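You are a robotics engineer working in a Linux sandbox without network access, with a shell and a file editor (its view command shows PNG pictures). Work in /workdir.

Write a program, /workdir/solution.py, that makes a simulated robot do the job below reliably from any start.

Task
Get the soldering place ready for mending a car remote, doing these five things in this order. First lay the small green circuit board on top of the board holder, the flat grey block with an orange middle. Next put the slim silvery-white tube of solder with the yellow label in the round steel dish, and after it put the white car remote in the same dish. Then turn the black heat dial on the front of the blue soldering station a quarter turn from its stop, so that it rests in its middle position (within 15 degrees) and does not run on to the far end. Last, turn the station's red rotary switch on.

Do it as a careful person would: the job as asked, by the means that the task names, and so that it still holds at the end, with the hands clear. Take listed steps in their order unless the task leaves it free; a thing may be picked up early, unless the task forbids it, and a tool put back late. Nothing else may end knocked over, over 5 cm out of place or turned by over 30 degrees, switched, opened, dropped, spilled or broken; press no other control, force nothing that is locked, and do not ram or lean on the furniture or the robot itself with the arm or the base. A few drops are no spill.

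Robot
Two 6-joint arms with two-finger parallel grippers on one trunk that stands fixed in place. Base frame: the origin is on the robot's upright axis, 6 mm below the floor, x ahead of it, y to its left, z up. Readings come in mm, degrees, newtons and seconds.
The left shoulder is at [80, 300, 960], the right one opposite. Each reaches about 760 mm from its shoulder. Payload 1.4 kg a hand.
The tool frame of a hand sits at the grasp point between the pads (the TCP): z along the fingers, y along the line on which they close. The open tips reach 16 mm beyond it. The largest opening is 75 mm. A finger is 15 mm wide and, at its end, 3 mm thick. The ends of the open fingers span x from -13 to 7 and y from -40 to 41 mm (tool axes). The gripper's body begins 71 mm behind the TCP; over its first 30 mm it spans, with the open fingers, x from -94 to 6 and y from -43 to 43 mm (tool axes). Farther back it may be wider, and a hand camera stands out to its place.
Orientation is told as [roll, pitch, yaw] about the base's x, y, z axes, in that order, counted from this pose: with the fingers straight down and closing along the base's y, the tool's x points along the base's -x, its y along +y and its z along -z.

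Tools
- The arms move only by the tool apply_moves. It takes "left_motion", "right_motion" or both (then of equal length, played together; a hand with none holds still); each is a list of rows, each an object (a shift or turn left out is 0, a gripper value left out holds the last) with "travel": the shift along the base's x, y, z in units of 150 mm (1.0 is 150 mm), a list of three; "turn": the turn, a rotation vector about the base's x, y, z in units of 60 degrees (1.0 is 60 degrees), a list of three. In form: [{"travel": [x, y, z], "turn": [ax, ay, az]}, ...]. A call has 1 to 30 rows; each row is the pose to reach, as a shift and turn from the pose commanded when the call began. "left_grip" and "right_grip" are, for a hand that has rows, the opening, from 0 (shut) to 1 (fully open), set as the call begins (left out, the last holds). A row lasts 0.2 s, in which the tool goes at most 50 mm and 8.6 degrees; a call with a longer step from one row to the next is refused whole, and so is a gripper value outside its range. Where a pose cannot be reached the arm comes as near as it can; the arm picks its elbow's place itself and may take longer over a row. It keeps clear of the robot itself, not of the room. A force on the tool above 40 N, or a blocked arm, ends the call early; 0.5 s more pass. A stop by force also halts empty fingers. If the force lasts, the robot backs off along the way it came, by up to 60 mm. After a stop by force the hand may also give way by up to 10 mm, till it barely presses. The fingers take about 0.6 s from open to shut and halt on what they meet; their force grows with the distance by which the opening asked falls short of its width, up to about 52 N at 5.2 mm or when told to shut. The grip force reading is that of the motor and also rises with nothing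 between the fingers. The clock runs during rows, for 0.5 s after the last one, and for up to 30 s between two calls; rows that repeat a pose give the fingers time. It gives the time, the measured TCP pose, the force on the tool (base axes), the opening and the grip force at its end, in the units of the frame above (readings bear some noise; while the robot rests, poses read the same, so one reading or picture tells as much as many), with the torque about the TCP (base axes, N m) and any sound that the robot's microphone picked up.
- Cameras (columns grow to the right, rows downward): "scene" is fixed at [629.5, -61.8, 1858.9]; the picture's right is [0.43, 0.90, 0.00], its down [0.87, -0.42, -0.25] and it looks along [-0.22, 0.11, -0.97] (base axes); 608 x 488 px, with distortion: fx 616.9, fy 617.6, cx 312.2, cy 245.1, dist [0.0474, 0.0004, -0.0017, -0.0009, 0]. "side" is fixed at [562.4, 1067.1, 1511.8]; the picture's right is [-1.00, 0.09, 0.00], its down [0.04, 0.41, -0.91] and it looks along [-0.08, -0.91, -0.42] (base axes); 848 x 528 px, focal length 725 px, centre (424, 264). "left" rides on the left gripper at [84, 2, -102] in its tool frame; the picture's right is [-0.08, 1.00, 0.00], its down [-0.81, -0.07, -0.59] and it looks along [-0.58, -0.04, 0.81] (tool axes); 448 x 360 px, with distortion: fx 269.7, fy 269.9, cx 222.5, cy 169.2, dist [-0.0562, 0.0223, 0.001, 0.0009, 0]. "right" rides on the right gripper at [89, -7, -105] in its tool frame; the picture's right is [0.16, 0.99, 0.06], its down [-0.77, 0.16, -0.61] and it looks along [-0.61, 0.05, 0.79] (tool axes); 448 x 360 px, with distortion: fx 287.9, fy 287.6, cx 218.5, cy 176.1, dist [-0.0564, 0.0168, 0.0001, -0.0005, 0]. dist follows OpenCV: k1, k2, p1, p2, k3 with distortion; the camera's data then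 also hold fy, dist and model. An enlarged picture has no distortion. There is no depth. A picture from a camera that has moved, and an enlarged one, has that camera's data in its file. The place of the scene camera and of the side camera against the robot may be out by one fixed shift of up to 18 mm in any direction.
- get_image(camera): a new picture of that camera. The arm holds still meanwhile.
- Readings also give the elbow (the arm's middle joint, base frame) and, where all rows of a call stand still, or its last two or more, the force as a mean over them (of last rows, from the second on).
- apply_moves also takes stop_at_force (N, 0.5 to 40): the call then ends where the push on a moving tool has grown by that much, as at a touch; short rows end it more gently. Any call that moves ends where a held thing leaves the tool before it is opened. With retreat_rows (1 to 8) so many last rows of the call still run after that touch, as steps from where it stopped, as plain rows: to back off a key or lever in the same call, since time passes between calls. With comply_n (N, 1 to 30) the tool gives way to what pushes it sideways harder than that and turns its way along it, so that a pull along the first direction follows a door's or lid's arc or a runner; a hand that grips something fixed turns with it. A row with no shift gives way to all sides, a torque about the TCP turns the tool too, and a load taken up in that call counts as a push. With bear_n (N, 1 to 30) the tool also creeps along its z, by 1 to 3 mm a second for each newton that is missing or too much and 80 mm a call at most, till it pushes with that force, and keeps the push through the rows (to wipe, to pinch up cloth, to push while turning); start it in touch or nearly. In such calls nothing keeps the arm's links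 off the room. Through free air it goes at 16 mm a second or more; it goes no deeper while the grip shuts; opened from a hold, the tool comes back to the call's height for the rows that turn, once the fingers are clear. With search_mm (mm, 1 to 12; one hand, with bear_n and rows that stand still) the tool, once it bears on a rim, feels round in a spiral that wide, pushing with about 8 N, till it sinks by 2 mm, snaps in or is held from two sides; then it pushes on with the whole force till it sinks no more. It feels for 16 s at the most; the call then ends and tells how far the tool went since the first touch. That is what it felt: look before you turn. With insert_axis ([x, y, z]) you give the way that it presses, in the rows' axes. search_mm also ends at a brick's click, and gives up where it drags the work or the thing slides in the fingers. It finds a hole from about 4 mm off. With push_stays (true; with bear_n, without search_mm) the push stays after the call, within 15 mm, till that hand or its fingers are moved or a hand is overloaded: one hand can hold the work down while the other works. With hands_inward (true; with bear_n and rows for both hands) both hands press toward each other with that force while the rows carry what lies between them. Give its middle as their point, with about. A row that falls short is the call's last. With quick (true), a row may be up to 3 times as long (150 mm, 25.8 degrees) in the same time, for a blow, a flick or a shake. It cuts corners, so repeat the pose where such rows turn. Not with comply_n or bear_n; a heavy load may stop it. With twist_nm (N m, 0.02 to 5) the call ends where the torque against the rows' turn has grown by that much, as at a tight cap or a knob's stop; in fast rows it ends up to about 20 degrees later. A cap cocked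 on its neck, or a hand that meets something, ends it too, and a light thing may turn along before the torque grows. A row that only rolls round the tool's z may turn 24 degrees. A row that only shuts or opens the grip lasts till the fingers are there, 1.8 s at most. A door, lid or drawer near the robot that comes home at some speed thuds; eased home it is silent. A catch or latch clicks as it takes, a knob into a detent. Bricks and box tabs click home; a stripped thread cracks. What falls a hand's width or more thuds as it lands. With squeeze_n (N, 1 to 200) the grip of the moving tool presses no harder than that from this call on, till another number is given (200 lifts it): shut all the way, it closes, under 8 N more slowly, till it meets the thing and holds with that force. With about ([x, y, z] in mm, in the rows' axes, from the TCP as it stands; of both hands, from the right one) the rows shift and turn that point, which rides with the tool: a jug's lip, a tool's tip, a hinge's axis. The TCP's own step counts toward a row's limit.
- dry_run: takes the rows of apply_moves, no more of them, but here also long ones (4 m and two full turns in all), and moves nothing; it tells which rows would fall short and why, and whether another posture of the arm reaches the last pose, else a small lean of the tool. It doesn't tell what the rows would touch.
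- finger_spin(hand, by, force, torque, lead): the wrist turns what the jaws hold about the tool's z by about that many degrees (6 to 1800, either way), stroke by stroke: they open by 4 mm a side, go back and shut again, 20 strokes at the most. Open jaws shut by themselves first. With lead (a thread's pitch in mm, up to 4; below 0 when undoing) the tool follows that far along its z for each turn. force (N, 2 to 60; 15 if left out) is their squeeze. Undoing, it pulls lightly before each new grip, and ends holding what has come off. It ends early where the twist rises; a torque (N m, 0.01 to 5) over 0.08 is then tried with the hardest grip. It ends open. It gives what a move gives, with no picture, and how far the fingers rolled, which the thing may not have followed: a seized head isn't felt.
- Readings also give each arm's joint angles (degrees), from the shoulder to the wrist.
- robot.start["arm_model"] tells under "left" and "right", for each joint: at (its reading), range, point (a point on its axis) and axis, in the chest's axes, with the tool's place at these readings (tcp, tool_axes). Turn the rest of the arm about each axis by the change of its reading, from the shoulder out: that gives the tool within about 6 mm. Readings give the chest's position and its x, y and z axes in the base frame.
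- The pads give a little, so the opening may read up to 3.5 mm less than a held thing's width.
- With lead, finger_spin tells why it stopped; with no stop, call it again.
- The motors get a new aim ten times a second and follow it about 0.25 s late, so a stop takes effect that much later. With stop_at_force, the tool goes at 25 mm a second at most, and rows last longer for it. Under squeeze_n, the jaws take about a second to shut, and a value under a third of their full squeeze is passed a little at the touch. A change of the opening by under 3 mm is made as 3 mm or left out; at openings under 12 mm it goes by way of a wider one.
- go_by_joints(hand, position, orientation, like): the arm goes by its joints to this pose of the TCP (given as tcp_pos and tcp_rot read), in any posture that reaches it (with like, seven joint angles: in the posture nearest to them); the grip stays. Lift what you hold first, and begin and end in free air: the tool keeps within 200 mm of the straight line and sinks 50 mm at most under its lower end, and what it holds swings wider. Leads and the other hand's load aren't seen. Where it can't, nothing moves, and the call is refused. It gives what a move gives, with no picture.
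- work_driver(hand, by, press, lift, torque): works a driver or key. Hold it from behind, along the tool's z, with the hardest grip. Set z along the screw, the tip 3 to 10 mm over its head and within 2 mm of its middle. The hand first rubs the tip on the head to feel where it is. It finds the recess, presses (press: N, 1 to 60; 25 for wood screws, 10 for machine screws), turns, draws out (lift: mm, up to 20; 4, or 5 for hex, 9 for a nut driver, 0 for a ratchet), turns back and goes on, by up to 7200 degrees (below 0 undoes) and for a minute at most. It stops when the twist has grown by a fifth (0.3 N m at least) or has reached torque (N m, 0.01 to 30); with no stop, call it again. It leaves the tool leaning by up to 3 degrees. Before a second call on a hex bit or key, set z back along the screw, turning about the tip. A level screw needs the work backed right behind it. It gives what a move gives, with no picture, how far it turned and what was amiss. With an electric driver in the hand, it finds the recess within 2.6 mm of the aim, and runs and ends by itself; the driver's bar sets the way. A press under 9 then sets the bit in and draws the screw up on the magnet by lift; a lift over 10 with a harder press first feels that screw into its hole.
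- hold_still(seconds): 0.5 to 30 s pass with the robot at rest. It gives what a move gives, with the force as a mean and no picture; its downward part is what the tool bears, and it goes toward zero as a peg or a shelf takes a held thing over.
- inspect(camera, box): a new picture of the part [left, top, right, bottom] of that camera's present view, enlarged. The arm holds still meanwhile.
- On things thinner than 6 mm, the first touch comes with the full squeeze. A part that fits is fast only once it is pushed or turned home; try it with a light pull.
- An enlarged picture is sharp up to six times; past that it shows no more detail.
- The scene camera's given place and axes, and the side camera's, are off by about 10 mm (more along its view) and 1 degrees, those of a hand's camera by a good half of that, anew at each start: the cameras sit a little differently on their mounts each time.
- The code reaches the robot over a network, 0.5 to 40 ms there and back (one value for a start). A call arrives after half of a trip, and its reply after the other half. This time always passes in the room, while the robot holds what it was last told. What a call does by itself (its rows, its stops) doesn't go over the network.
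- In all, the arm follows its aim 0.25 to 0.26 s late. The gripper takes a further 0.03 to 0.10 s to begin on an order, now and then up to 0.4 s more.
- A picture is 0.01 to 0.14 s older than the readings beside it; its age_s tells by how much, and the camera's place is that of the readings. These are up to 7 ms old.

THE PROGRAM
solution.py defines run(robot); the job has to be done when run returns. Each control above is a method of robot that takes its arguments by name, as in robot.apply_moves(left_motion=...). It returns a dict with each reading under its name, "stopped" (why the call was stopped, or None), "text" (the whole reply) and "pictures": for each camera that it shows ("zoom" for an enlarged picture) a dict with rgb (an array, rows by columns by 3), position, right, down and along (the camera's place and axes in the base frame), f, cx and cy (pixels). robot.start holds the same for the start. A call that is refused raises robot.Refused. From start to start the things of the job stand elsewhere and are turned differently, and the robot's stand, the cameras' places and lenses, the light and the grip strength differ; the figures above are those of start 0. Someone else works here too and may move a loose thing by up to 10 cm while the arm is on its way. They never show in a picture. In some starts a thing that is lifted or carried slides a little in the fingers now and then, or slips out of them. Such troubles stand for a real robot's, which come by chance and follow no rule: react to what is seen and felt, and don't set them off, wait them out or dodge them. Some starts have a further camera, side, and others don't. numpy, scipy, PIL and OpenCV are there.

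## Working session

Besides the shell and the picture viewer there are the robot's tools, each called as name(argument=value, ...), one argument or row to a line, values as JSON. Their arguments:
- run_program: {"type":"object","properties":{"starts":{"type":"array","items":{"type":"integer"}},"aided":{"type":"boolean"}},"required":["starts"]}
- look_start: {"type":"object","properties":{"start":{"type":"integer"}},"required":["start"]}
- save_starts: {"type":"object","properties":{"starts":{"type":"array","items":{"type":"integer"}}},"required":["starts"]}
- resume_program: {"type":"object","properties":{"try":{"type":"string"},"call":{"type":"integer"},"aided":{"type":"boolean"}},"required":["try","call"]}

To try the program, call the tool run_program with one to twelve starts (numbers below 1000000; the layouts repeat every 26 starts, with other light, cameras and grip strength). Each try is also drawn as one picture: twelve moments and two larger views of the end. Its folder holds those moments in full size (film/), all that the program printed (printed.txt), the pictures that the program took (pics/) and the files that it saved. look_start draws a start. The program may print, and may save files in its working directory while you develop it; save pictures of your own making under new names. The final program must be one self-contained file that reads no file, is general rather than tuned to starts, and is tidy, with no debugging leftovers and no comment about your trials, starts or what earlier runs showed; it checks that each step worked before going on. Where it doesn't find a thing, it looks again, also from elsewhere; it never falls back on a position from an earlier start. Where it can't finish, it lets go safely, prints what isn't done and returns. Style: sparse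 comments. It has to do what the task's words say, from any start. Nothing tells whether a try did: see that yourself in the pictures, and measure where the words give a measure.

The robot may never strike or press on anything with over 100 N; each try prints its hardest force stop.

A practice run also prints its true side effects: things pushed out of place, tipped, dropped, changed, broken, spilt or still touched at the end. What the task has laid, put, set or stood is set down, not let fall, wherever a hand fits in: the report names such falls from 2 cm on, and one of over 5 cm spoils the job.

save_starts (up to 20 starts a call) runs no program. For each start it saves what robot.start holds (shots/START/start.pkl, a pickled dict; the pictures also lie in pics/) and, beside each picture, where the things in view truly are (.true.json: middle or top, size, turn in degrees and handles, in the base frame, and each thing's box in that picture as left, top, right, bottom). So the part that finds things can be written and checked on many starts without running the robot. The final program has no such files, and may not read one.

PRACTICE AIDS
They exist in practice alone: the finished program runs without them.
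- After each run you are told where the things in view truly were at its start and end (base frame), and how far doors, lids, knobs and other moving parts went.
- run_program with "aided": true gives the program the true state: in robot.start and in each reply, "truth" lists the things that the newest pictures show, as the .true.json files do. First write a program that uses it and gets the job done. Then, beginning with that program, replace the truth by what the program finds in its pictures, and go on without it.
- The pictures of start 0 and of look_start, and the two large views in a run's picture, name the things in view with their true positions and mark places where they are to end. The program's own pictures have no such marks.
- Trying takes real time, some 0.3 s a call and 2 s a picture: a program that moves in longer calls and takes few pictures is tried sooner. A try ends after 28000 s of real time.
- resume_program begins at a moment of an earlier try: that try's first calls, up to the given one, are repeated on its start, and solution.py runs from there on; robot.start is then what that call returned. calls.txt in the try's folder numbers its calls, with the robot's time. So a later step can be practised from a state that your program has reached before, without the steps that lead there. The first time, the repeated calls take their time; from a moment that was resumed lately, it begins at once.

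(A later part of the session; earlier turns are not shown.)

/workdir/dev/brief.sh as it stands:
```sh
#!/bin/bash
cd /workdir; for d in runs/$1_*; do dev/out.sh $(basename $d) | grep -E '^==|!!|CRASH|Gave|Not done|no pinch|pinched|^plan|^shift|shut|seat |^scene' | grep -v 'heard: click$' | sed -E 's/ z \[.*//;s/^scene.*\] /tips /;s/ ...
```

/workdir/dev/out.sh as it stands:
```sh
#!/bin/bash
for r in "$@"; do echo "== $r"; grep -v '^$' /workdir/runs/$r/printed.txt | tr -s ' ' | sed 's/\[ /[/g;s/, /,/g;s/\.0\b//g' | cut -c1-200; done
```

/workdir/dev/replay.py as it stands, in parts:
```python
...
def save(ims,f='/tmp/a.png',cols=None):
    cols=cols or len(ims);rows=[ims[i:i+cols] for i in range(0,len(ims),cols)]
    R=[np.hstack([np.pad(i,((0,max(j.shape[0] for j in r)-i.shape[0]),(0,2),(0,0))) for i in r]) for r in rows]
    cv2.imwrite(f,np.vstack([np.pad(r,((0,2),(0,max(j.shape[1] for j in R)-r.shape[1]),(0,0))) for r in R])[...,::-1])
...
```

run_program(
  starts=[219,220,221,222,223,224,225,226,228,229,230,231],
)

```text
start 219: the program ran to its end; ended at 519 s after 271 calls; force stops 0; side effects: none; picture: runs/041_start219/film.png
truly, at the start (base frame, mm): remote circuit board middle [416.0, -195.0, 905.0], turned -78.0 degrees; board holder middle [547.0, -337.0, 914.0], turned -170.0 degrees; solder dispenser middle [442.0, -34.0, 911.0], turned -132.0 degrees; steel parts dish middle [538.0, 137.0, 924.0], turned -99.0 degrees; car remote middle [385.0, 130.0, 910.0], turned 107.0 degrees; soldering heat dial middle [697.0, 136.0, 933.0], turned to 0.0 degrees (shut 0.0, open 180.0); soldering station switch middle [701.0, 78.0, 933.0], turned to 0.0 degrees (shut 0.0, open 90.0); grimy lock cylinder middle [450.0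, 447.0, 919.0], turned 39.0 degrees; service bench pliers drawer middle [551.0, -296.0, 792.0], slid to 0.0 (shut 0.0, open 320.0); grimy lock cylinder middle [448.0, 340.0, 919.0], turned 8.0 degrees; service bench drivers drawer middle [500.0, 448.0, 792.0], slid to 0.0 (shut 0.0, open 320.0); sponge middle [391.0, 809.0, 920.0]; ultrasonic cleaner lid middle [587.0, 632.0, 1058.0], turned to -0.0 degrees (shut 0.0, open 95.0); iron rest middle [666.0, -135.0, 932.0], turned -86.0 degrees; soldering iron middle [667.0, -150.0, 952.0], turned -86.0 degrees
truly, at the end (base frame, mm): remote circuit board middle [546.0, -336.0, 924.0], turned 12.0 degrees; board holder middle [546.0, -337.0, 914.0], turned -170.0 degrees; solder dispenser middle [542.0, 139.0, 929.0], turned -67.0 degrees; steel parts dish middle [533.0, 136.0, 928.0], turned -93.0 degrees; car remote middle [506.0, 118.0, 930.0], turned 116.0 degrees; soldering heat dial middle [697.0, 134.0, 933.0], turned to 88.9 degrees (shut 0.0, open 180.0); soldering station switch middle [702.0, 76.0, 933.0], turned to 90.0 degrees (shut 0.0, open 90.0); grimy lock cylinder middle [450.0, 447.0, 919.0], turned 39.0 degrees; grimy lock cylinder middle [448.0, 340.0, 919.0], turned 8.0 degrees; ultrasonic cleaner lid middle [587.0, 632.0, 1058.0], turned to -0.0 degrees (shut 0.0, open 95.0); drill press guard middle [608.0, -706.0, 1008.0], turned to 0.0 degrees (shut 0.0, open 110.0)
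truly, parts that move: soldering heat dial turns from 0 (shut) to 180 (open) degrees: 0 at the start, 0 to 88.9 on the way, 88.9 at the end; soldering station switch turns from 0 (shut) to 90 (open) degrees: 0 at the start, 0 to 90 on the way, 90 at the end; service bench pliers drawer slides from 0 (shut) to 320 (open) mm: 0 at the start, 0 to 0 on the way, 0 at the end; service bench drivers drawer slides from 0 (shut) to 320 (open) mm: 0 at the start, 0 to 0 on the way, 0 at the end; ultrasonic cleaner lid turns from 0 (shut) to 95 (open) degrees: -0 at the start, -0 to -0 on the way, -0 at the end; drill press guard turns from 0 (shut) to 110 (open) degrees: 0 at the start, 0 to 0 on the way, 0 at the end; ultrasonic start key slides from 0 (shut) to 3 (open) mm: -0 at the start, -0 to -0 on the way, -0 at the end; shell one drawer slides from 0 (shut) to 110 (open) mm: 0 at the start, 0 to 0 on the way, 0 at the end

start 220: the program ran to its end; ended at 502 s after 252 calls; force stops 0; side effects: none; picture: runs/041_start220/film.png
truly, at the start (base frame, mm): remote circuit board middle [427.0, -289.0, 897.0], turned -165.0 degrees; board holder middle [514.0, -408.0, 907.0], turned 68.0 degrees; solder dispenser middle [575.0, -215.0, 904.0], turned -75.0 degrees; steel parts dish middle [558.0, -30.0, 917.0], turned -100.0 degrees; car remote middle [422.0, 90.0, 902.0], turned 0.0 degrees; soldering heat dial middle [731.0, -8.0, 926.0], turned to 0.0 degrees (shut 0.0, open 180.0); soldering station switch middle [728.0, -66.0, 926.0], turned to 0.0 degrees (shut 0.0, open 90.0); grimy lock cylinder middle [453.0, 299.0, 912.0], turned 30.0 degrees; grimy lock cylinder middle [583.0, 278.0, 912.0], turned 94.0 degrees; service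 bench drivers drawer middle [573.0, 325.0, 785.0], slid to 0.0 (shut 0.0, open 320.0); ultrasonic start key middle [560.0, 444.0, 966.0], slid to -0.0 (shut 0.0, open 3.0); service bench pliers drawer middle [534.0, -419.0, 785.0], slid to 0.0 (shut 0.0, open 320.0); drill press guard middle [542.0, -833.0, 1001.0], turned to 0.0 degrees (shut 0.0, open 110.0); soldering iron lead middle [613.0, -21.0, 903.0]
truly, at the end (base frame, mm): remote circuit board middle [515.0, -407.0, 917.0], turned 68.0 degrees; board holder middle [514.0, -408.0, 907.0], turned 68.0 degrees; solder dispenser middle [557.0, -24.0, 923.0], turned -11.0 degrees; steel parts dish middle [553.0, -38.0, 921.0], turned -111.0 degrees; car remote middle [546.0, -64.0, 919.0], turned -8.0 degrees; soldering heat dial middle [731.0, -8.0, 926.0], turned to 90.0 degrees (shut 0.0, open 180.0); soldering station switch middle [728.0, -66.0, 926.0], turned to 90.0 degrees (shut 0.0, open 90.0); grimy lock cylinder middle [453.0, 299.0, 912.0], turned 30.0 degrees; ultrasonic start key middle [560.0, 444.0, 966.0], slid to -0.0 (shut 0.0, open 3.0); service bench pliers drawer middle [534.0, -419.0, 785.0], slid to 0.0 (shut 0.0, open 320.0); grimy lock cylinder middle [583.0, 278.0, 912.0], turned 94.0 degrees
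truly, parts that move: soldering heat dial turns from 0 (shut) to 180 (open) degrees: 0 at the start, 0 to 90 on the way, 90 at the end; soldering station switch turns from 0 (shut) to 90 (open) degrees: 0 at the start, 0 to 90 on the way, 90 at the end; service bench drivers drawer slides from 0 (shut) to 320 (open) mm: 0 at the start, 0 to 0 on the way, 0 at the end; ultrasonic start key slides from 0 (shut) to 3 (open) mm: -0 at the start, -0 to -0 on the way, -0 at the end; service bench pliers drawer slides from 0 (shut) to 320 (open) mm: 0 at the start, 0 to 0 on the way, 0 at the end; drill press guard turns from 0 (shut) to 110 (open) degrees: 0 at the start, 0 to 0 on the way, 0 at the end; ultrasonic cleaner lid turns from 0 (shut) to 95 (open) degrees: -0 at the start, -0 to -0 on the way, -0 at the end; drill press chuck turns from 0 (shut) to 360 (open) degrees: 0 at the start, 0 to 0 on the way, 0 at the end

start 221: the program ran to its end; ended at 360 s after 197 calls; force stops 0; side effects: none; picture: runs/041_start221/film.png
truly, at the start (base frame, mm): remote circuit board middle [429.0, -159.0, 902.0], turned 39.0 degrees; board holder middle [597.0, -144.0, 912.0], turned 94.0 degrees; solder dispenser middle [532.0, -6.0, 908.0], turned -37.0 degrees; steel parts dish middle [563.0, 259.0, 925.0], turned -10.0 degrees; car remote middle [414.0, 230.0, 907.0], turned 171.0 degrees; soldering heat dial middle [717.0, 177.0, 930.0], turned to 0.0 degrees (shut 0.0, open 180.0); soldering station switch middle [721.0, 119.0, 930.0], turned to 0.0 degrees (shut 0.0, open 90.0); grimy lock cylinder middle [412.0, 478.0, 916.0], turned 15.0 degrees; service bench pliers drawer middle [570.0, -254.0, 790.0], slid to 0.0 (shut 0.0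, open 320.0); grimy lock cylinder middle [573.0, 393.0, 916.0], turned 75.0 degrees; service bench drivers drawer middle [519.0, 489.0, 790.0], slid to 0.0 (shut 0.0, open 320.0); soldering iron lead middle [601.0, 152.0, 907.0]; ultrasonic start key middle [492.0, 605.0, 970.0], slid to -0.0 (shut 0.0, open 3.0); iron rest middle [685.0, -94.0, 929.0], turned -86.0 degrees; soldering iron middle [686.0, -109.0, 949.0], turned -86.0 degrees
truly, at the end (base frame, mm): remote circuit board middle [596.0, -144.0, 921.0], turned 94.0 degrees; board holder middle [597.0, -144.0, 912.0], turned 94.0 degrees; solder dispenser middle [587.0, 284.0, 926.0], turned 21.0 degrees; steel parts dish middle [580.0, 290.0, 924.0], turned -5.0 degrees; car remote middle [562.0, 315.0, 922.0], turned -159.0 degrees; soldering heat dial middle [717.0, 177.0, 930.0], turned to 89.5 degrees (shut 0.0, open 180.0); soldering station switch middle [720.0, 120.0, 930.0], turned to 88.0 degrees (shut 0.0, open 90.0); grimy lock cylinder middle [412.0, 478.0, 916.0], turned 15.0 degrees; ultrasonic start key middle [492.0, 605.0, 970.0], slid to -0.0 (shut 0.0, open 3.0); grimy lock cylinder middle [573.0, 393.0, 916.0], turned 75.0 degrees; service bench drivers drawer middle [519.0, 489.0, 790.0], slid to 0.0 (shut 0.0, open 320.0); ultrasonic cleaner lid middle [606.0, 673.0, 1055.0], turned to -0.0 degrees (shut 0.0, open 95.0); drill press guard middle [628.0, -664.0, 1005.0], turned to 0.0 degrees (shut 0.0, open 110.0)
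truly, parts that move: soldering heat dial turns from 0 (shut) to 180 (open) degrees: 0 at the start, 0 to 89.5 on the way, 89.5 at the end; soldering station switch turns from 0 (shut) to 90 (open) degrees: 0 at the start, 0 to 88 on the way, 88 at the end; service bench pliers drawer slides from 0 (shut) to 320 (open) mm: 0 at the start, 0 to 0 on the way, 0 at the end; service bench drivers drawer slides from 0 (shut) to 320 (open) mm: 0 at the start, 0 to 0 on the way, 0 at the end; ultrasonic start key slides from 0 (shut) to 3 (open) mm: -0 at the start, -0 to -0 on the way, -0 at the end; ultrasonic cleaner lid turns from 0 (shut) to 95 (open) degrees: -0 at the start, -0 to -0 on the way, -0 at the end; drill press guard turns from 0 (shut) to 110 (open) degrees: 0 at the start, 0 to 0 on the way, 0 at the end; drill press chuck turns from 0 (shut) to 360 (open) degrees: 0 at the start, 0 to 0 on the way, 0 at the end

start 222: the program ran to its end; ended at 452 s after 234 calls; force stops 0; side effects: none; picture: runs/041_start222/film.png
truly, at the start (base frame, mm): remote circuit board middle [426.0, -251.0, 907.0], turned -95.0 degrees; board holder middle [502.0, -320.0, 916.0], turned -22.0 degrees; solder dispenser middle [500.0, -149.0, 913.0], turned 143.0 degrees; steel parts dish middle [554.0, 62.0, 926.0], turned 177.0 degrees; car remote middle [430.0, 26.0, 912.0], turned -23.0 degrees; soldering heat dial middle [719.0, 48.0, 935.0], turned to 0.0 degrees (shut 0.0, open 180.0); soldering station switch middle [719.0, -10.0, 935.0], turned to 0.0 degrees (shut 0.0, open 90.0); grimy lock cylinder middle [554.0, 279.0, 921.0], turned 7.0 degrees; service bench drivers drawer middle [540.0, 371.0, 795.0], slid to 0.0 (shut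 0.0, open 320.0); service bench pliers drawer middle [547.0, -374.0, 795.0], slid to 0.0 (shut 0.0, open 320.0); iron rest middle [671.0, -220.0, 934.0], turned -89.0 degrees; soldering iron middle [671.0, -235.0, 954.0], turned -89.0 degrees; soldering iron lead middle [602.0, 31.0, 912.0]
truly, at the end (base frame, mm): remote circuit board middle [502.0, -319.0, 925.0], turned 158.0 degrees; board holder middle [502.0, -320.0, 916.0], turned -22.0 degrees; solder dispenser middle [558.0, 71.0, 932.0], turned 162.0 degrees; steel parts dish middle [555.0, 58.0, 931.0], turned 174.0 degrees; car remote middle [548.0, 32.0, 930.0], turned -13.0 degrees; soldering heat dial middle [719.0, 48.0, 935.0], turned to 89.0 degrees (shut 0.0, open 180.0); soldering station switch middle [719.0, -10.0, 935.0], turned to 90.0 degrees (shut 0.0, open 90.0); grimy lock cylinder middle [554.0, 279.0, 921.0], turned 7.0 degrees; service bench pliers drawer middle [547.0, -374.0, 795.0], slid to 0.0 (shut 0.0, open 320.0)
truly, parts that move: soldering heat dial turns from 0 (shut) to 180 (open) degrees: 0 at the start, 0 to 89 on the way, 89 at the end; soldering station switch turns from 0 (shut) to 90 (open) degrees: 0 at the start, 0 to 90 on the way, 90 at the end; service bench drivers drawer slides from 0 (shut) to 320 (open) mm: 0 at the start, 0 to 0 on the way, 0 at the end; service bench pliers drawer slides from 0 (shut) to 320 (open) mm: 0 at the start, 0 to 0 on the way, 0 at the end; ultrasonic cleaner lid turns from 0 (shut) to 95 (open) degrees: -0 at the start, -0 to -0 on the way, -0 at the end; ultrasonic start key slides from 0 (shut) to 3 (open) mm: -0 at the start, -0 to -0 on the way, -0 at the end; strike five drawer slides from 0 (shut) to 110 (open) mm: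 0 at the start, 0 to 0 on the way, 0 at the end; shell four drawer slides from 0 (shut) to 110 (open) mm: 0 at the start, 0 to 0 on the way, 0 at the end

start 223: the program ran to its end; ended at 528 s after 275 calls; force stops 0; side effects: none; picture: runs/041_start223/film.png
truly, at the start (base frame, mm): remote circuit board middle [482.0, -56.0, 908.0], turned 29.0 degrees; board holder middle [491.0, -267.0, 917.0], turned -127.0 degrees; solder dispenser middle [621.0, -41.0, 914.0], turned -47.0 degrees; steel parts dish middle [543.0, 167.0, 927.0], turned 87.0 degrees; car remote middle [477.0, 42.0, 913.0], turned -20.0 degrees; soldering heat dial middle [804.0, 54.0, 936.0], turned to 0.0 degrees (shut 0.0, open 180.0); soldering station switch middle [799.0, -4.0, 936.0], turned to 0.0 degrees (shut 0.0, open 90.0); grimy lock cylinder middle [542.0, 396.0, 922.0], turned 7.0 degrees; grimy lock cylinder middle [676.0, 310.0, 922.0], turned 79.0 degrees; service bench drivers drawer middle [656.0, 392.0, 795.0], slid to 0.0 (shut 0.0, open 320.0); service bench pliers drawer middle [594.0, -351.0, 795.0], slid to 0.0 (shut 0.0, open 320.0); ultrasonic start key middle [647.0, 510.0, 976.0], slid to -0.0 (shut 0.0, open 3.0); soldering iron lead middle [689.0, 46.0, 913.0]; iron rest middle [732.0, -209.0, 935.0], turned -95.0 degrees; soldering iron middle [731.0, -224.0, 955.0], turned -95.0 degrees
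truly, at the end (base frame, mm): remote circuit board middle [491.0, -267.0, 927.0], turned 53.0 degrees; board holder middle [491.0, -267.0, 917.0], turned -127.0 degrees; solder dispenser middle [561.0, 166.0, 928.0], turned -99.0 degrees; steel parts dish middle [542.0, 172.0, 927.0], turned 75.0 degrees; car remote middle [526.0, 158.0, 927.0], turned -92.0 degrees; soldering heat dial middle [806.0, 59.0, 936.0], turned to 89.3 degrees (shut 0.0, open 180.0); soldering station switch middle [799.0, 2.0, 936.0], turned to 89.2 degrees (shut 0.0, open 90.0); grimy lock cylinder middle [542.0, 396.0, 922.0], turned 7.0 degrees; ultrasonic start key middle [647.0, 510.0, 976.0], slid to -0.0 (shut 0.0, open 3.0)
truly, parts that move: soldering heat dial turns from 0 (shut) to 180 (open) degrees: 0 at the start, 0 to 89.9 on the way, 89.3 at the end; soldering station switch turns from 0 (shut) to 90 (open) degrees: 0 at the start, 0 to 89.2 on the way, 89.2 at the end; service bench drivers drawer slides from 0 (shut) to 320 (open) mm: 0 at the start, 0 to 0 on the way, 0 at the end; service bench pliers drawer slides from 0 (shut) to 320 (open) mm: 0 at the start, 0 to 0 on the way, 0 at the end; ultrasonic start key slides from 0 (shut) to 3 (open) mm: -0 at the start, -0 to -0 on the way, -0 at the end; ultrasonic cleaner lid turns from 0 (shut) to 95 (open) degrees: -0 at the start, -0 to -0 on the way, -0 at the end; shell three drawer slides from 0 (shut) to 110 (open) mm: 0 at the start, 0 to 0 on the way, 0 at the end; strike five drawer slides from 0 (shut) to 110 (open) mm: 0 at the start, 0 to 0 on the way, 0 at the end

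start 224: the program ran to its end; ended at 564 s after 297 calls; force stops 0; side effects: none; picture: runs/041_start224/film.png
truly, at the start (base frame, mm): remote circuit board middle [545.0, -88.0, 899.0], turned 72.0 degrees; board holder middle [639.0, -211.0, 908.0], turned 134.0 degrees; solder dispenser middle [543.0, 46.0, 905.0], turned 60.0 degrees; steel parts dish middle [522.0, 200.0, 918.0], turned 99.0 degrees; car remote middle [465.0, -47.0, 904.0], turned 96.0 degrees; soldering heat dial middle [779.0, 118.0, 927.0], turned to 0.0 degrees (shut 0.0, open 180.0); soldering station switch middle [786.0, 61.0, 927.0], turned to 0.0 degrees (shut 0.0, open 90.0); grimy lock cylinder middle [477.0, 431.0, 913.0], turned -46.0 degrees; service bench pliers drawer middle [653.0, -319.0, 786.0], slid to 0.0 (shut 0.0, open 320.0); grimy lock cylinder middle [605.0, 296.0, 913.0], turned 28.0 degrees; service bench drivers drawer middle [569.0, 421.0, 786.0], slid to 0.0 (shut 0.0, open 320.0); iron rest middle [760.0, -154.0, 926.0], turned -84.0 degrees; soldering iron middle [762.0, -169.0, 946.0], turned -84.0 degrees; soldering iron lead middle [668.0, 89.0, 904.0]
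truly, at the end (base frame, mm): remote circuit board middle [638.0, -212.0, 919.0], turned -1.0 degrees; board holder middle [639.0, -211.0, 908.0], turned 134.0 degrees; solder dispenser middle [519.0, 229.0, 919.0], turned -9.0 degrees; steel parts dish middle [518.0, 232.0, 918.0], turned 96.0 degrees; car remote middle [522.0, 266.0, 918.0], turned 178.0 degrees; soldering heat dial middle [771.0, 107.0, 927.0], turned to 90.0 degrees (shut 0.0, open 180.0); soldering station switch middle [785.0, 51.0, 927.0], turned to 90.0 degrees (shut 0.0, open 90.0); grimy lock cylinder middle [477.0, 431.0, 913.0], turned -46.0 degrees
truly, parts that move: soldering heat dial turns from 0 (shut) to 180 (open) degrees: 0 at the start, 0 to 90 on the way, 90 at the end; soldering station switch turns from 0 (shut) to 90 (open) degrees: 0 at the start, 0 to 90 on the way, 90 at the end; service bench pliers drawer slides from 0 (shut) to 320 (open) mm: 0 at the start, 0 to 0 on the way, 0 at the end; service bench drivers drawer slides from 0 (shut) to 320 (open) mm: 0 at the start, 0 to 0 on the way, 0 at the end; ultrasonic cleaner lid turns from 0 (shut) to 95 (open) degrees: -0 at the start, -0 to -0 on the way, -0 at the end; ultrasonic start key slides from 0 (shut) to 3 (open) mm: -0 at the start, -0 to -0 on the way, -0 at the end; shell one drawer slides from 0 (shut) to 110 (open) mm: 0 at the start, 0 to 0 on the way, 0 at the end; shell two drawer slides from 0 (shut) to 110 (open) mm: 0 at the start, 0 to 0 on the way, 0 at the end

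start 225: the program ran to its end; ended at 476 s after 257 calls; force stops 0; side effects: none; picture: runs/041_start225/film.png
truly, at the start (base frame, mm): remote circuit board middle [421.0, -50.0, 907.0], turned -102.0 degrees; board holder middle [397.0, -261.0, 916.0], turned 107.0 degrees; solder dispenser middle [506.0, -96.0, 913.0], turned -132.0 degrees; steel parts dish middle [621.0, 201.0, 929.0], turned -142.0 degrees; car remote middle [423.0, 98.0, 912.0], turned -89.0 degrees; soldering heat dial middle [732.0, 126.0, 935.0], turned to 0.0 degrees (shut 0.0, open 180.0); soldering station switch middle [726.0, 68.0, 935.0], turned to 0.0 degrees (shut 0.0, open 90.0); grimy lock cylinder middle [461.0, 440.0, 921.0], turned 26.0 degrees; drill press guard middle [501.0, -689.0, 1010.0], turned to 0.0 degrees (shut 0.0, open 110.0); grimy lock cylinder middle [624.0, 407.0, 921.0], turned 54.0 degrees; soldering iron lead middle [620.0, 125.0, 912.0]; drill press chuck middle [557.0, -689.0, 1128.0], turned to 0.0 degrees (shut 0.0, open 360.0); ultrasonic start key middle [583.0, 585.0, 975.0], slid to -0.0 (shut 0.0, open 3.0); service bench drivers drawer middle [590.0, 466.0, 794.0], slid to 0.0 (shut 0.0, open 320.0); service bench pliers drawer middle [514.0, -275.0, 794.0], slid to 0.0 (shut 0.0, open 320.0); drill press switch middle [497.0, -683.0, 1275.0], turned to 0.0 degrees (shut 0.0, open 90.0)
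truly, at the end (base frame, mm): remote circuit board middle [396.0, -262.0, 926.0], turned 107.0 degrees; board holder middle [397.0, -261.0, 916.0], turned 107.0 degrees; solder dispenser middle [641.0, 240.0, 931.0], turned 4.0 degrees; steel parts dish middle [638.0, 233.0, 930.0], turned -138.0 degrees; car remote middle [653.0, 201.0, 927.0], turned 8.0 degrees; soldering heat dial middle [708.0, 129.0, 935.0], turned to 88.8 degrees (shut 0.0, open 180.0); soldering station switch middle [702.0, 71.0, 935.0], turned to 88.1 degrees (shut 0.0, open 90.0); grimy lock cylinder middle [461.0, 440.0, 921.0], turned 26.0 degrees; drill press guard middle [501.0, -689.0, 1010.0], turned to 0.0 degrees (shut 0.0, open 110.0); ultrasonic start key middle [583.0, 585.0, 975.0], slid to -0.0 (shut 0.0, open 3.0); drill press chuck middle [557.0, -689.0, 1128.0], turned to 0.0 degrees (shut 0.0, open 360.0); drill press switch middle [497.0, -683.0, 1275.0], turned to 0.0 degrees (shut 0.0, open 90.0); drill press feed middle [551.0, -749.0, 1165.0], slid to -0.0 (shut 0.0, open 85.0); lock cylinder middle [375.0, -891.0, 921.0], turned -6.0 degrees; grimy lock cylinder middle [624.0, 407.0, 921.0], turned 54.0 degrees
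truly, parts that move: soldering heat dial turns from 0 (shut) to 180 (open) degrees: 0 at the start, 0 to 88.8 on the way, 88.8 at the end; soldering station switch turns from 0 (shut) to 90 (open) degrees: 0 at the start, 0 to 88.1 on the way, 88.1 at the end; drill press guard turns from 0 (shut) to 110 (open) degrees: 0 at the start, 0 to 0 on the way, 0 at the end; drill press chuck turns from 0 (shut) to 360 (open) degrees: 0 at the start, 0 to 0 on the way, 0 at the end; ultrasonic start key slides from 0 (shut) to 3 (open) mm: -0 at the start, -0 to -0 on the way, -0 at the end; service bench drivers drawer slides from 0 (shut) to 320 (open) mm: 0 at the start, 0 to 0 on the way, 0 at the end; service bench pliers drawer slides from 0 (shut) to 320 (open) mm: 0 at the start, 0 to 0 on the way, 0 at the end; drill press switch turns from 0 (shut) to 90 (open) degrees: 0 at the start, 0 to 0 on the way, 0 at the end

start 226: the program ran to its end; ended at 533 s after 301 calls; force stops 0; side effects: none; picture: runs/041_start226/film.png
truly, at the start (base frame, mm): remote circuit board middle [479.0, 9.0, 902.0], turned -17.0 degrees; board holder middle [582.0, -256.0, 912.0], turned 55.0 degrees; solder dispenser middle [580.0, -2.0, 909.0], turned -23.0 degrees; steel parts dish middle [621.0, 259.0, 925.0], turned 129.0 degrees; car remote middle [480.0, 103.0, 908.0], turned 115.0 degrees; soldering heat dial middle [768.0, 220.0, 931.0], turned to 0.0 degrees (shut 0.0, open 180.0); soldering station switch middle [773.0, 163.0, 931.0], turned to 0.0 degrees (shut 0.0, open 90.0); service bench pliers drawer middle [631.0, -214.0, 790.0], slid to 0.0 (shut 0.0, open 320.0); grimy lock cylinder middle [535.0, 479.0, 917.0], turned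 21.0 degrees; grimy lock cylinder middle [606.0, 440.0, 917.0], turned -10.0 degrees; service bench drivers drawer middle [564.0, 528.0, 790.0], slid to 0.0 (shut 0.0, open 320.0); soldering iron lead middle [652.0, 187.0, 908.0]; ultrasonic start key middle [534.0, 643.0, 971.0], slid to -0.0 (shut 0.0, open 3.0); iron rest middle [742.0, -51.0, 930.0], turned -85.0 degrees; soldering iron middle [743.0, -66.0, 950.0], turned -85.0 degrees
truly, at the end (base frame, mm): remote circuit board middle [585.0, -253.0, 922.0], turned 55.0 degrees; board holder middle [585.0, -252.0, 912.0], turned 55.0 degrees; solder dispenser middle [625.0, 272.0, 924.0], turned -6.0 degrees; steel parts dish middle [618.0, 270.0, 923.0], turned 126.0 degrees; car remote middle [628.0, 245.0, 922.0], turned -180.0 degrees; soldering heat dial middle [768.0, 220.0, 931.0], turned to 88.5 degrees (shut 0.0, open 180.0); soldering station switch middle [773.0, 163.0, 931.0], turned to 90.0 degrees (shut 0.0, open 90.0); grimy lock cylinder middle [535.0, 479.0, 917.0], turned 21.0 degrees; ultrasonic start key middle [534.0, 643.0, 971.0], slid to -0.0 (shut 0.0, open 3.0); grimy lock cylinder middle [606.0, 440.0, 917.0], turned -10.0 degrees
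truly, parts that move: soldering heat dial turns from 0 (shut) to 180 (open) degrees: 0 at the start, 0 to 88.5 on the way, 88.5 at the end; soldering station switch turns from 0 (shut) to 90 (open) degrees: 0 at the start, 0 to 90 on the way, 90 at the end; service bench pliers drawer slides from 0 (shut) to 320 (open) mm: 0 at the start, 0 to 0 on the way, 0 at the end; service bench drivers drawer slides from 0 (shut) to 320 (open) mm: 0 at the start, 0 to 0 on the way, 0 at the end; ultrasonic start key slides from 0 (shut) to 3 (open) mm: -0 at the start, -0 to -0 on the way, -0 at the end; drill press guard turns from 0 (shut) to 110 (open) degrees: 0 at the start, 0 to 0 on the way, 0 at the end; ultrasonic cleaner lid turns from 0 (shut) to 95 (open) degrees: -0 at the start, -0 to -0 on the way, -0 at the end; shell one drawer slides from 0 (shut) to 110 (open) mm: 0 at the start, 0 to 0 on the way, 0 at the end

start 228: the program ran to its end; ended at 308 s after 171 calls; force stops 0; side effects: none; picture: runs/041_start228/film.png
truly, at the start (base frame, mm): remote circuit board middle [429.0, -81.0, 899.0], turned 115.0 degrees; board holder middle [534.0, -244.0, 908.0], turned 37.0 degrees; solder dispenser middle [503.0, -75.0, 906.0], turned 157.0 degrees; steel parts dish middle [456.0, 198.0, 919.0], turned -87.0 degrees; car remote middle [421.0, 64.0, 905.0], turned -146.0 degrees; soldering heat dial middle [705.0, 106.0, 928.0], turned to 0.0 degrees (shut 0.0, open 180.0); soldering station switch middle [710.0, 48.0, 928.0], turned to 0.0 degrees (shut 0.0, open 90.0); grimy lock cylinder middle [440.0, 424.0, 914.0], turned 36.0 degrees; ultrasonic start key middle [470.0, 528.0, 968.0], slid to -0.0 (shut 0.0, open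 3.0); service bench pliers drawer middle [569.0, -329.0, 787.0], slid to 0.0 (shut 0.0, open 320.0); grimy lock cylinder middle [532.0, 321.0, 914.0], turned 97.0 degrees; service bench drivers drawer middle [500.0, 413.0, 787.0], slid to 0.0 (shut 0.0, open 320.0); ultrasonic cleaner lid middle [582.0, 599.0, 1052.0], turned to -0.0 degrees (shut 0.0, open 95.0); iron rest middle [680.0, -166.0, 927.0], turned -85.0 degrees; soldering iron middle [681.0, -181.0, 947.0], turned -85.0 degrees
truly, at the end (base frame, mm): remote circuit board middle [534.0, -244.0, 917.0], turned 37.0 degrees; board holder middle [534.0, -244.0, 908.0], turned 37.0 degrees; solder dispenser middle [461.0, 209.0, 920.0], turned 150.0 degrees; steel parts dish middle [456.0, 198.0, 919.0], turned -87.0 degrees; car remote middle [438.0, 175.0, 919.0], turned 151.0 degrees; soldering heat dial middle [705.0, 107.0, 928.0], turned to 89.3 degrees (shut 0.0, open 180.0); soldering station switch middle [710.0, 49.0, 928.0], turned to 89.5 degrees (shut 0.0, open 90.0); ultrasonic start key middle [470.0, 528.0, 968.0], slid to -0.0 (shut 0.0, open 3.0); grimy lock cylinder middle [440.0, 424.0, 914.0], turned 36.0 degrees; sponge middle [381.0, 771.0, 914.0]; ultrasonic cleaner lid middle [582.0, 599.0, 1052.0], turned to -0.0 degrees (shut 0.0, open 95.0); grimy lock cylinder middle [532.0, 321.0, 914.0], turned 97.0 degrees; service bench drivers drawer middle [500.0, 413.0, 787.0], slid to 0.0 (shut 0.0, open 320.0)
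truly, parts that move: soldering heat dial turns from 0 (shut) to 180 (open) degrees: 0 at the start, 0 to 89.3 on the way, 89.3 at the end; soldering station switch turns from 0 (shut) to 90 (open) degrees: 0 at the start, 0 to 89.6 on the way, 89.5 at the end; ultrasonic start key slides from 0 (shut) to 3 (open) mm: -0 at the start, -0 to -0 on the way, -0 at the end; service bench pliers drawer slides from 0 (shut) to 320 (open) mm: 0 at the start, 0 to 0 on the way, 0 at the end; service bench drivers drawer slides from 0 (shut) to 320 (open) mm: 0 at the start, 0 to 0 on the way, 0 at the end; ultrasonic cleaner lid turns from 0 (shut) to 95 (open) degrees: -0 at the start, -0 to -0 on the way, -0 at the end; shell one drawer slides from 0 (shut) to 110 (open) mm: 0 at the start, 0 to 0 on the way, 0 at the end; shell two drawer slides from 0 (shut) to 110 (open) mm: 0 at the start, 0 to 0 on the way, 0 at the end

start 229: the program ran to its end; ended at 655 s after 344 calls; force stops 0; side effects: none; picture: runs/041_start229/film.png
truly, at the start (base frame, mm): remote circuit board middle [456.0, -135.0, 892.0], turned 20.0 degrees; board holder middle [500.0, -230.0, 901.0], turned -85.0 degrees; solder dispenser middle [497.0, -44.0, 899.0], turned -41.0 degrees; steel parts dish middle [667.0, 201.0, 915.0], turned -73.0 degrees; car remote middle [469.0, 43.0, 898.0], turned 173.0 degrees; soldering heat dial middle [770.0, 112.0, 921.0], turned to 0.0 degrees (shut 0.0, open 180.0); soldering station switch middle [775.0, 54.0, 921.0], turned to 0.0 degrees (shut 0.0, open 90.0); grimy lock cylinder middle [522.0, 424.0, 907.0], turned -12.0 degrees; service bench pliers drawer middle [629.0, -322.0, 780.0], slid to 0.0 (shut 0.0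, open 320.0); grimy lock cylinder middle [560.0, 353.0, 907.0], turned 19.0 degrees; service bench drivers drawer middle [569.0, 421.0, 780.0], slid to 0.0 (shut 0.0, open 320.0); ultrasonic start key middle [541.0, 537.0, 961.0], slid to -0.0 (shut 0.0, open 3.0); iron rest middle [742.0, -159.0, 920.0], turned -85.0 degrees; soldering iron middle [743.0, -174.0, 940.0], turned -85.0 degrees; soldering iron lead middle [656.0, 82.0, 898.0]
truly, at the end (base frame, mm): remote circuit board middle [501.0, -230.0, 911.0], turned -84.0 degrees; board holder middle [501.0, -229.0, 901.0], turned -85.0 degrees; solder dispenser middle [663.0, 231.0, 913.0], turned -14.0 degrees; steel parts dish middle [657.0, 217.0, 912.0], turned -73.0 degrees; car remote middle [655.0, 193.0, 912.0], turned 169.0 degrees; soldering heat dial middle [746.0, 131.0, 921.0], turned to 88.7 degrees (shut 0.0, open 180.0); soldering station switch middle [743.0, 73.0, 921.0], turned to 90.0 degrees (shut 0.0, open 90.0); ultrasonic start key middle [541.0, 537.0, 961.0], slid to -0.0 (shut 0.0, open 3.0); grimy lock cylinder middle [522.0, 424.0, 907.0], turned -12.0 degrees; grimy lock cylinder middle [560.0, 353.0, 907.0], turned 19.0 degrees; ultrasonic cleaner lid middle [654.0, 606.0, 1045.0], turned to -0.0 degrees (shut 0.0, open 95.0); service bench drivers drawer middle [569.0, 421.0, 780.0], slid to 0.0 (shut 0.0, open 320.0)
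truly, parts that move: soldering heat dial turns from 0 (shut) to 180 (open) degrees: 0 at the start, 0 to 88.7 on the way, 88.7 at the end; soldering station switch turns from 0 (shut) to 90 (open) degrees: 0 at the start, 0 to 90 on the way, 90 at the end; service bench pliers drawer slides from 0 (shut) to 320 (open) mm: 0 at the start, 0 to 0 on the way, 0 at the end; service bench drivers drawer slides from 0 (shut) to 320 (open) mm: 0 at the start, 0 to 0 on the way, 0 at the end; ultrasonic start key slides from 0 (shut) to 3 (open) mm: -0 at the start, -0 to -0 on the way, -0 at the end; ultrasonic cleaner lid turns from 0 (shut) to 95 (open) degrees: -0 at the start, -0 to -0 on the way, -0 at the end; shell two drawer slides from 0 (shut) to 110 (open) mm: 0 at the start, 0 to 0 on the way, 0 at the end; shell three drawer slides from 0 (shut) to 110 (open) mm: 0 at the start, 0 to 0 on the way, 0 at the end

start 230: the program ran to its end; ended at 343 s after 200 calls; force stops 0; side effects: none; picture: runs/041_start230/film.png
truly, at the start (base frame, mm): remote circuit board middle [594.0, -100.0, 894.0], turned 171.0 degrees; board holder middle [438.0, -238.0, 904.0], turned -81.0 degrees; solder dispenser middle [502.0, 38.0, 901.0], turned 4.0 degrees; steel parts dish middle [573.0, 282.0, 916.0], turned 18.0 degrees; car remote middle [382.0, 217.0, 900.0], turned 121.0 degrees; soldering heat dial middle [694.0, 174.0, 923.0], turned to 0.0 degrees (shut 0.0, open 180.0); soldering station switch middle [701.0, 117.0, 923.0], turned to 0.0 degrees (shut 0.0, open 90.0); grimy lock cylinder middle [435.0, 407.0, 909.0], turned 24.0 degrees; ultrasonic start key middle [449.0, 591.0, 963.0], slid to -0.0 (shut 0.0, open 3.0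); service bench pliers drawer middle [570.0, -264.0, 782.0], slid to 0.0 (shut 0.0, open 320.0); grimy lock cylinder middle [501.0, 431.0, 909.0], turned 93.0 degrees; service bench drivers drawer middle [482.0, 476.0, 782.0], slid to 0.0 (shut 0.0, open 320.0); ultrasonic cleaner lid middle [559.0, 664.0, 1048.0], turned to -0.0 degrees (shut 0.0, open 95.0); iron rest middle [676.0, -98.0, 922.0], turned -83.0 degrees; soldering iron middle [678.0, -112.0, 942.0], turned -83.0 degrees
truly, at the end (base frame, mm): remote circuit board middle [437.0, -238.0, 913.0], turned 99.0 degrees; board holder middle [438.0, -238.0, 904.0], turned -81.0 degrees; solder dispenser middle [574.0, 299.0, 916.0], turned 2.0 degrees; steel parts dish middle [572.0, 282.0, 916.0], turned 18.0 degrees; car remote middle [569.0, 259.0, 917.0], turned -178.0 degrees; soldering heat dial middle [694.0, 179.0, 923.0], turned to 89.4 degrees (shut 0.0, open 180.0); soldering station switch middle [698.0, 121.0, 923.0], turned to 88.2 degrees (shut 0.0, open 90.0); ultrasonic start key middle [449.0, 591.0, 963.0], slid to -0.0 (shut 0.0, open 3.0); grimy lock cylinder middle [435.0, 407.0, 909.0], turned 24.0 degrees; grimy lock cylinder middle [501.0, 431.0, 909.0], turned 93.0 degrees; ultrasonic cleaner lid middle [559.0, 664.0, 1048.0], turned to -0.0 degrees (shut 0.0, open 95.0)
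truly, parts that move: soldering heat dial turns from 0 (shut) to 180 (open) degrees: 0 at the start, 0 to 89.4 on the way, 89.4 at the end; soldering station switch turns from 0 (shut) to 90 (open) degrees: 0 at the start, 0 to 88.2 on the way, 88.2 at the end; ultrasonic start key slides from 0 (shut) to 3 (open) mm: -0 at the start, -0 to -0 on the way, -0 at the end; service bench pliers drawer slides from 0 (shut) to 320 (open) mm: 0 at the start, 0 to 0 on the way, 0 at the end; service bench drivers drawer slides from 0 (shut) to 320 (open) mm: 0 at the start, 0 to 0 on the way, 0 at the end; ultrasonic cleaner lid turns from 0 (shut) to 95 (open) degrees: -0 at the start, -0 to -0 on the way, -0 at the end; drill press guard turns from 0 (shut) to 110 (open) degrees: 0 at the start, 0 to 0 on the way, 0 at the end; drill press chuck turns from 0 (shut) to 360 (open) degrees: 0 at the start, 0 to 0 on the way, 0 at the end

start 231: the program ran to its end; ended at 447 s after 231 calls; force stops 0; side effects: none; picture: runs/041_start231/film.png
truly, at the start (base frame, mm): remote circuit board middle [446.0, -155.0, 902.0], turned -92.0 degrees; board holder middle [547.0, -233.0, 912.0], turned -60.0 degrees; solder dispenser middle [457.0, 14.0, 908.0], turned -179.0 degrees; steel parts dish middle [609.0, 205.0, 923.0], turned 59.0 degrees; car remote middle [440.0, 184.0, 907.0], turned -65.0 degrees; soldering heat dial middle [732.0, 170.0, 930.0], turned to 0.0 degrees (shut 0.0, open 180.0); soldering station switch middle [737.0, 112.0, 930.0], turned to 0.0 degrees (shut 0.0, open 90.0); grimy lock cylinder middle [439.0, 408.0, 916.0], turned -46.0 degrees; grimy lock cylinder middle [502.0, 427.0, 916.0], turned 19.0 degrees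; service bench pliers drawer middle [591.0, -263.0, 789.0], slid to 0.0 (shut 0.0, open 320.0); service bench drivers drawer middle [531.0, 480.0, 789.0], slid to 0.0 (shut 0.0, open 320.0); soldering iron lead middle [622.0, 150.0, 907.0]; ultrasonic start key middle [503.0, 595.0, 970.0], slid to -0.0 (shut 0.0, open 3.0); iron rest middle [704.0, -101.0, 929.0], turned -85.0 degrees
truly, at the end (base frame, mm): remote circuit board middle [548.0, -233.0, 922.0], turned 121.0 degrees; board holder middle [547.0, -233.0, 912.0], turned -60.0 degrees; solder dispenser middle [606.0, 216.0, 922.0], turned 155.0 degrees; steel parts dish middle [605.0, 215.0, 921.0], turned 52.0 degrees; car remote middle [604.0, 185.0, 921.0], turned -16.0 degrees; soldering heat dial middle [732.0, 170.0, 930.0], turned to 89.1 degrees (shut 0.0, open 180.0); soldering station switch middle [737.0, 112.0, 930.0], turned to 88.6 degrees (shut 0.0, open 90.0); grimy lock cylinder middle [439.0, 408.0, 916.0], turned -46.0 degrees; ultrasonic start key middle [503.0, 595.0, 970.0], slid to -0.0 (shut 0.0, open 3.0); grimy lock cylinder middle [502.0, 427.0, 916.0], turned 19.0 degrees; service bench drivers drawer middle [531.0, 480.0, 789.0], slid to 0.0 (shut 0.0, open 320.0); sponge middle [417.0, 839.0, 916.0]; ultrasonic cleaner lid middle [616.0, 664.0, 1055.0], turned to -0.0 degrees (shut 0.0, open 95.0)
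truly, parts that move: soldering heat dial turns from 0 (shut) to 180 (open) degrees: 0 at the start, 0 to 89.1 on the way, 89.1 at the end; soldering station switch turns from 0 (shut) to 90 (open) degrees: 0 at the start, 0 to 88.6 on the way, 88.6 at the end; service bench pliers drawer slides from 0 (shut) to 320 (open) mm: 0 at the start, 0 to 0 on the way, 0 at the end; service bench drivers drawer slides from 0 (shut) to 320 (open) mm: 0 at the start, 0 to 0 on the way, 0 at the end; ultrasonic start key slides from 0 (shut) to 3 (open) mm: -0 at the start, -0 to -0 on the way, -0 at the end; ultrasonic cleaner lid turns from 0 (shut) to 95 (open) degrees: -0 at the start, -0 to -0 on the way, -0 at the end; shell one drawer slides from 0 (shut) to 110 (open) mm: 0 at the start, 0 to 0 on the way, 0 at the end; shell two drawer slides from 0 (shut) to 110 (open) mm: 0 at the start, 0 to 0 on the way, 0 at the end
```

```bash
cd /workdir && cp dev/sol.py data/sol_041.py; dev/brief.sh 041 | cut -c1-700
```

```text
== 041_start219;tips 2;board right 6; shut 24.8; seat [1 -0 0] [2.7 -1.2 0 ] [53.4 40.5] width 26 34.3 -0.41;tube left 30; shut 15.4;remote left 15; shut 31.5;sh [-130 0 0] 0; shut 4.6; pinched 8.5; no pinch [10.5 -6.6 -7.2]; pinched 35.4;sh [119 -9 0] 0; shut 2.5;
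== 041_start220;tips 2;board right 24;board right 24; shut 42.9; seat [-1 0 0] [-1.2 -0.5 0 ] [54.1 37 ] width 44 36.9 -0.31;tube right 44; shut 15.2;remote right 18; shut 31.5;sh [-113 -65 0] 0; shut 2.9; pinched 27.6; pinched 10.8;sh [108 55 0] 0; shut 2.5;
== 041_start221;tips 2;board right 29; shut 42.8;tube left 8; shut 15.3;remote left 13; shut 32;sh [19 33 0] 6; shut 2.7; pinched 7.7; pinched 10.4;
== 041_start222;tips 2;board right 3; shut 24.9;tube left 21; shut 15.4;remote left 17; shut 31.9;sh [-87 -50 0] 0; shut 2.5; pinched 8.7; pinched 35.3;sh [86 42 0] 0; shut 2.5;
== 041_start223;tips 2;board right 6; shut 25;tube left 73; shut 16;remote left 11; shut 32;sh [0 100 0] 0; shut 3.8; pinched 25.9; pinched 7; pinched 11.2; pinched 8;sh [4 -82 0] 0; shut 2.6;
== 041_start224;tips 2;board right 210; shut 24.8;tube left 50; shut 15;remote left 25; shut 32.3;sh [0 38 0] 0; shut 4.8; pinched 25.2; !! 164 stopped in row 3 (left hand): the held thing left the tool; th; pinched 26.5; !! 196 stopped in row 5 (left hand): the held thing left the tool; th; pinched 28.2; pinched 37.4; pinched 11.9;
== 041_start225;tips 2;board right 3; shut 24.8; seat [1 0 0] [1.3 -1.3 0 ] [54.6 39.4] width 44 37.3 0;tube right 15; shut 15.2;tube left 9; shut 15.2;remote left 21; shut 31.4;sh [19 33 0] 2; shut 4.6; pinched 6.9; pinched 7.6; pinched 9.6;
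== 041_start226;tips 2;board right 10; shut 24.8; seat [1 0 0] [0.4 0.3 0 ] [52.6 37.7] width 44 37.2 -0.59; seat [-1 0 0] [-1.1 0.3 0 ] [52.6 37.7] width 26 17.2 -0.67; seat [-1 -0 0] [-0.8 -0.3 0 ] [52.6 37.7] width 44 37.6 -0.59; seat [-1 -0 0] [-0.8 -0.8 0 ] [52.6 37.7] width 26 19.6 -0.67;tube left 9; shut 15.2;remote left 18; shut 32;sh [50 87 0] 3; shut 2.4; pinched 7.2; pinched 34;sh [-47 -81 0] 3; shut 3.2;
== 041_start228;tips 2;board right 4; shut 25.1;tube left 10; shut 15.4;remote left 8; shut 31.9; pinched 7.5; pinched 11.2;
== 041_start229;tips 2;board right 2; shut 24.8; seat [-0 -1 0] [1.3 -1.1 0 ] [58.6 35.1] width 26 19.6 0; seat [-0 1 0] [0.8 1.1 0 ] [58.5 35.1] width 44 36.6 -0.1; seat [0 1 0] [0.5 1 0 ] [58.5 35.1] width 26 18.6 0; seat [-0 1 0] [0.6 1.1 0 ] [58.5 35.1] width 44 36.6 -0.1;tube left 11; shut 15.4;remote left 24; shut 31.5;sh [0 80 0] 4; shut 3; pinched 25.3; !! 224 stopped in row 4 (left hand): the held thing left the tool; th; pinched 25.3; !! 254 stopped in row 3 (left hand): the held thing left the tool; th; pinched 8.3; pinched 35.6;sh [-4 -75 0] 2; shut 2.8;
== 041_start230;tips 2;board right 9; shut 25; seat [-1 -0 0] [-2.2 -0.6 0 ] [54.6 35.7] width 44 37 0;tube left 6; shut 15.1;remote left 13; shut 31.7; pinched 7.7; pinched 10.1;
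== 041_start231;tips 2;board right 10; shut 24.8; seat [-1 0 0] [-1.2 0.9 0 ] [52.9 39.3] width 44 36.9 -0.41;tube left 10; shut 15.3;remote left 20; shut 31.5;sh [40 69 0] 0; shut 3.2; pinched 7.6; pinched 11.2;sh [-33 -65 0] 0; shut 2.5;
```

```bash
cd /workdir; sed -i 's/;a.lags=a.lags\*0/;JOINT_LAG[:]=0/' dev/smoke.py; grep -h "^plan circuit" runs/*_start198/printed.txt runs/*_start224/printed.txt runs/*_start120/printed.txt; grep -v '^$' runs/041_start224/printed.txt | head -12 | cut -c1-160; grep -n "def holds" -A22 src/e_vision.py | head -40; python3 - <<'EOF'
from PIL import Image
im=Image.open('/workdir/runs/041_start224/film.png');print(im.size)
w,h=im.size
im.crop((0,int(h*0.55),w,h)).save('/tmp/a.png')
EOF
```

```text
plan circuit board right cost 34.0 z [-0.   -0.67 -0.74] None
plan circuit board right cost 210.0 z [ 0.67  0.   -0.74] None
plan circuit board right cost 35.0 z [-0.   -0.67 -0.74] None
   travel lift 9.0 clear -27.0
scene [  4.  -15.6   6.9  -0.   -0.   -0.6  -2.4] 2
checkpoint 0 45
   relay 220.0 direct 210.0
plan circuit board right cost 210.0 z [ 0.67  0.   -0.74] None
   confirm circuit board 0.95 [-0.5 -0.5  0. ] 0.3
   shut 24.8 [-0.1  0.6 -0.5]
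   carry cost 205.0
   confirm board holder 0.95 [-3.3 -0.5  0. ] -0.5
      settle [0.9 0.6 6.6]
   set down [-0.3 -0.1  0.1] 24.8
   fit circuit board 0.98 [ 637.83 -219.79  914.8 ] 178.92 [44. 26.] [ 1.  -0.7 -8.3]
110:    def holds(self):
111-        """Tool poses in the thing's own frame that pinch it from above, with widths and a cost."""
112-        turned, lean, bank = box_corners(self.turns, range(-30, 49, 6), self.banks).T
113-        axes, widths = hand_axes(turned, lean, 0 * lean, bank), np.where(turned % 180 == 0, self.size[1], self.size[0])
114-        x, y, z = axes[:, 2].T
115-        tip_height = self.tip_height + np.maximum(7 * x, -6 * x) + (widths / 2 + 3) * np.abs(y)
116-        pad = self.height / 2 * UP + np.clip(60 * x / self.height, -4.5, 4.5)[:, None] * axes[..., 0]
117-        points = pad + ((tip_height - pad[:, 2]) / z - TIP)[:, None] * axes[..., 2]
118-        return points, axes, widths, 0.25 * np.abs(lean) + 0.04 * bank ** 2 + np.abs(bank) + 20 * (turned % 180 > 0)
119-
120-    def candidates(self, view, level):
121-        """Places and headings of patches that have this thing's colour and size."""
122-        corner = np.r_[GrainMap.CORNER, level + self.high]
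123-        votes = np.where(view.hidden, -1, self.core(view.tone)).astype(np.float32)
124-        votes, inside = view.plan(votes, corner, GrainMap.SHAPE, 1.0)
125-        mask = morph(ndimage.binary_fill_holes(morph(inside & (votes > 0), cv2.MORPH_CLOSE, 3)), cv2.MORPH_OPEN, 3)
126-        for contour in cv2.findContours(mask.astype(np.uint8), cv2.RETR_EXTERNAL, cv2.CHAIN_APPROX_NONE)[0]:
127-            middle, size, yaw = cv2.minAreaRect(contour[..., ::-1].copy())
128-            if np.all(np.abs(np.sort(size)[::-1] - self.usual_size) < 7 + 0.17 * np.array(self.usual_size)):
129-                yield np.r_[corner[:2] + middle, level], yaw + 90 * (size[1] > size[0])
130-
131-    def fit(self, view, foot, yaw, sized=False):
132-        """Fits the silhouette near a guess; gives how well it stands out (up to 1), foot, heading and size."""
--
239:    def holds(self):
240-        side, around, lean = box_corners([-1, 1], range(0, 360, 15), range(-24, 43, 6)).T
241-        axes = hand_axes(around - 90 * side, lean, 0 * lean, -side * self.slope)
242-        wall = (self.size[0] / 2 - 3) * heading(around) + (self.high - 6) * UP
243-        return wall - 10 * axes[..., 2], axes, 0 * lean + 4.0, 0.5 * np.abs(lean)
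244-
245-    def candidates(self, view, level):
246-        corner, shape = np.r_[GrainMap.CORNER, level + self.high], tuple(n // 3 for n in GrainMap.SHAPE)
247-        steel = np.where(view.hidden, 0.5, (is_grey(view.tone) > 0) * np.clip(2 * view.tone[..., 0] + 2, 0, 1))
248-        steel, inside = view.plan(blur(steel, 1.5), corner, shape, 3.0)
249-        radius = 3 * np.hypot(*np.mgrid[-32:33, -32:33]) - self.size[0] / 2
250-        middle, ring = radius < -4, (radius > 5) & (radius < 20)
251-        score = cv2.filter2D(np.where(inside, steel, 0.5), -1, middle / middle.sum() - ring / ring.sum())
252-        if score.max() > 0.4:
253-            yield np.r_[corner[:2] + 3 * np.array(np.unravel_index(score.argmax(), shape)), level], 0.0
254-
(1280, 1000)
```

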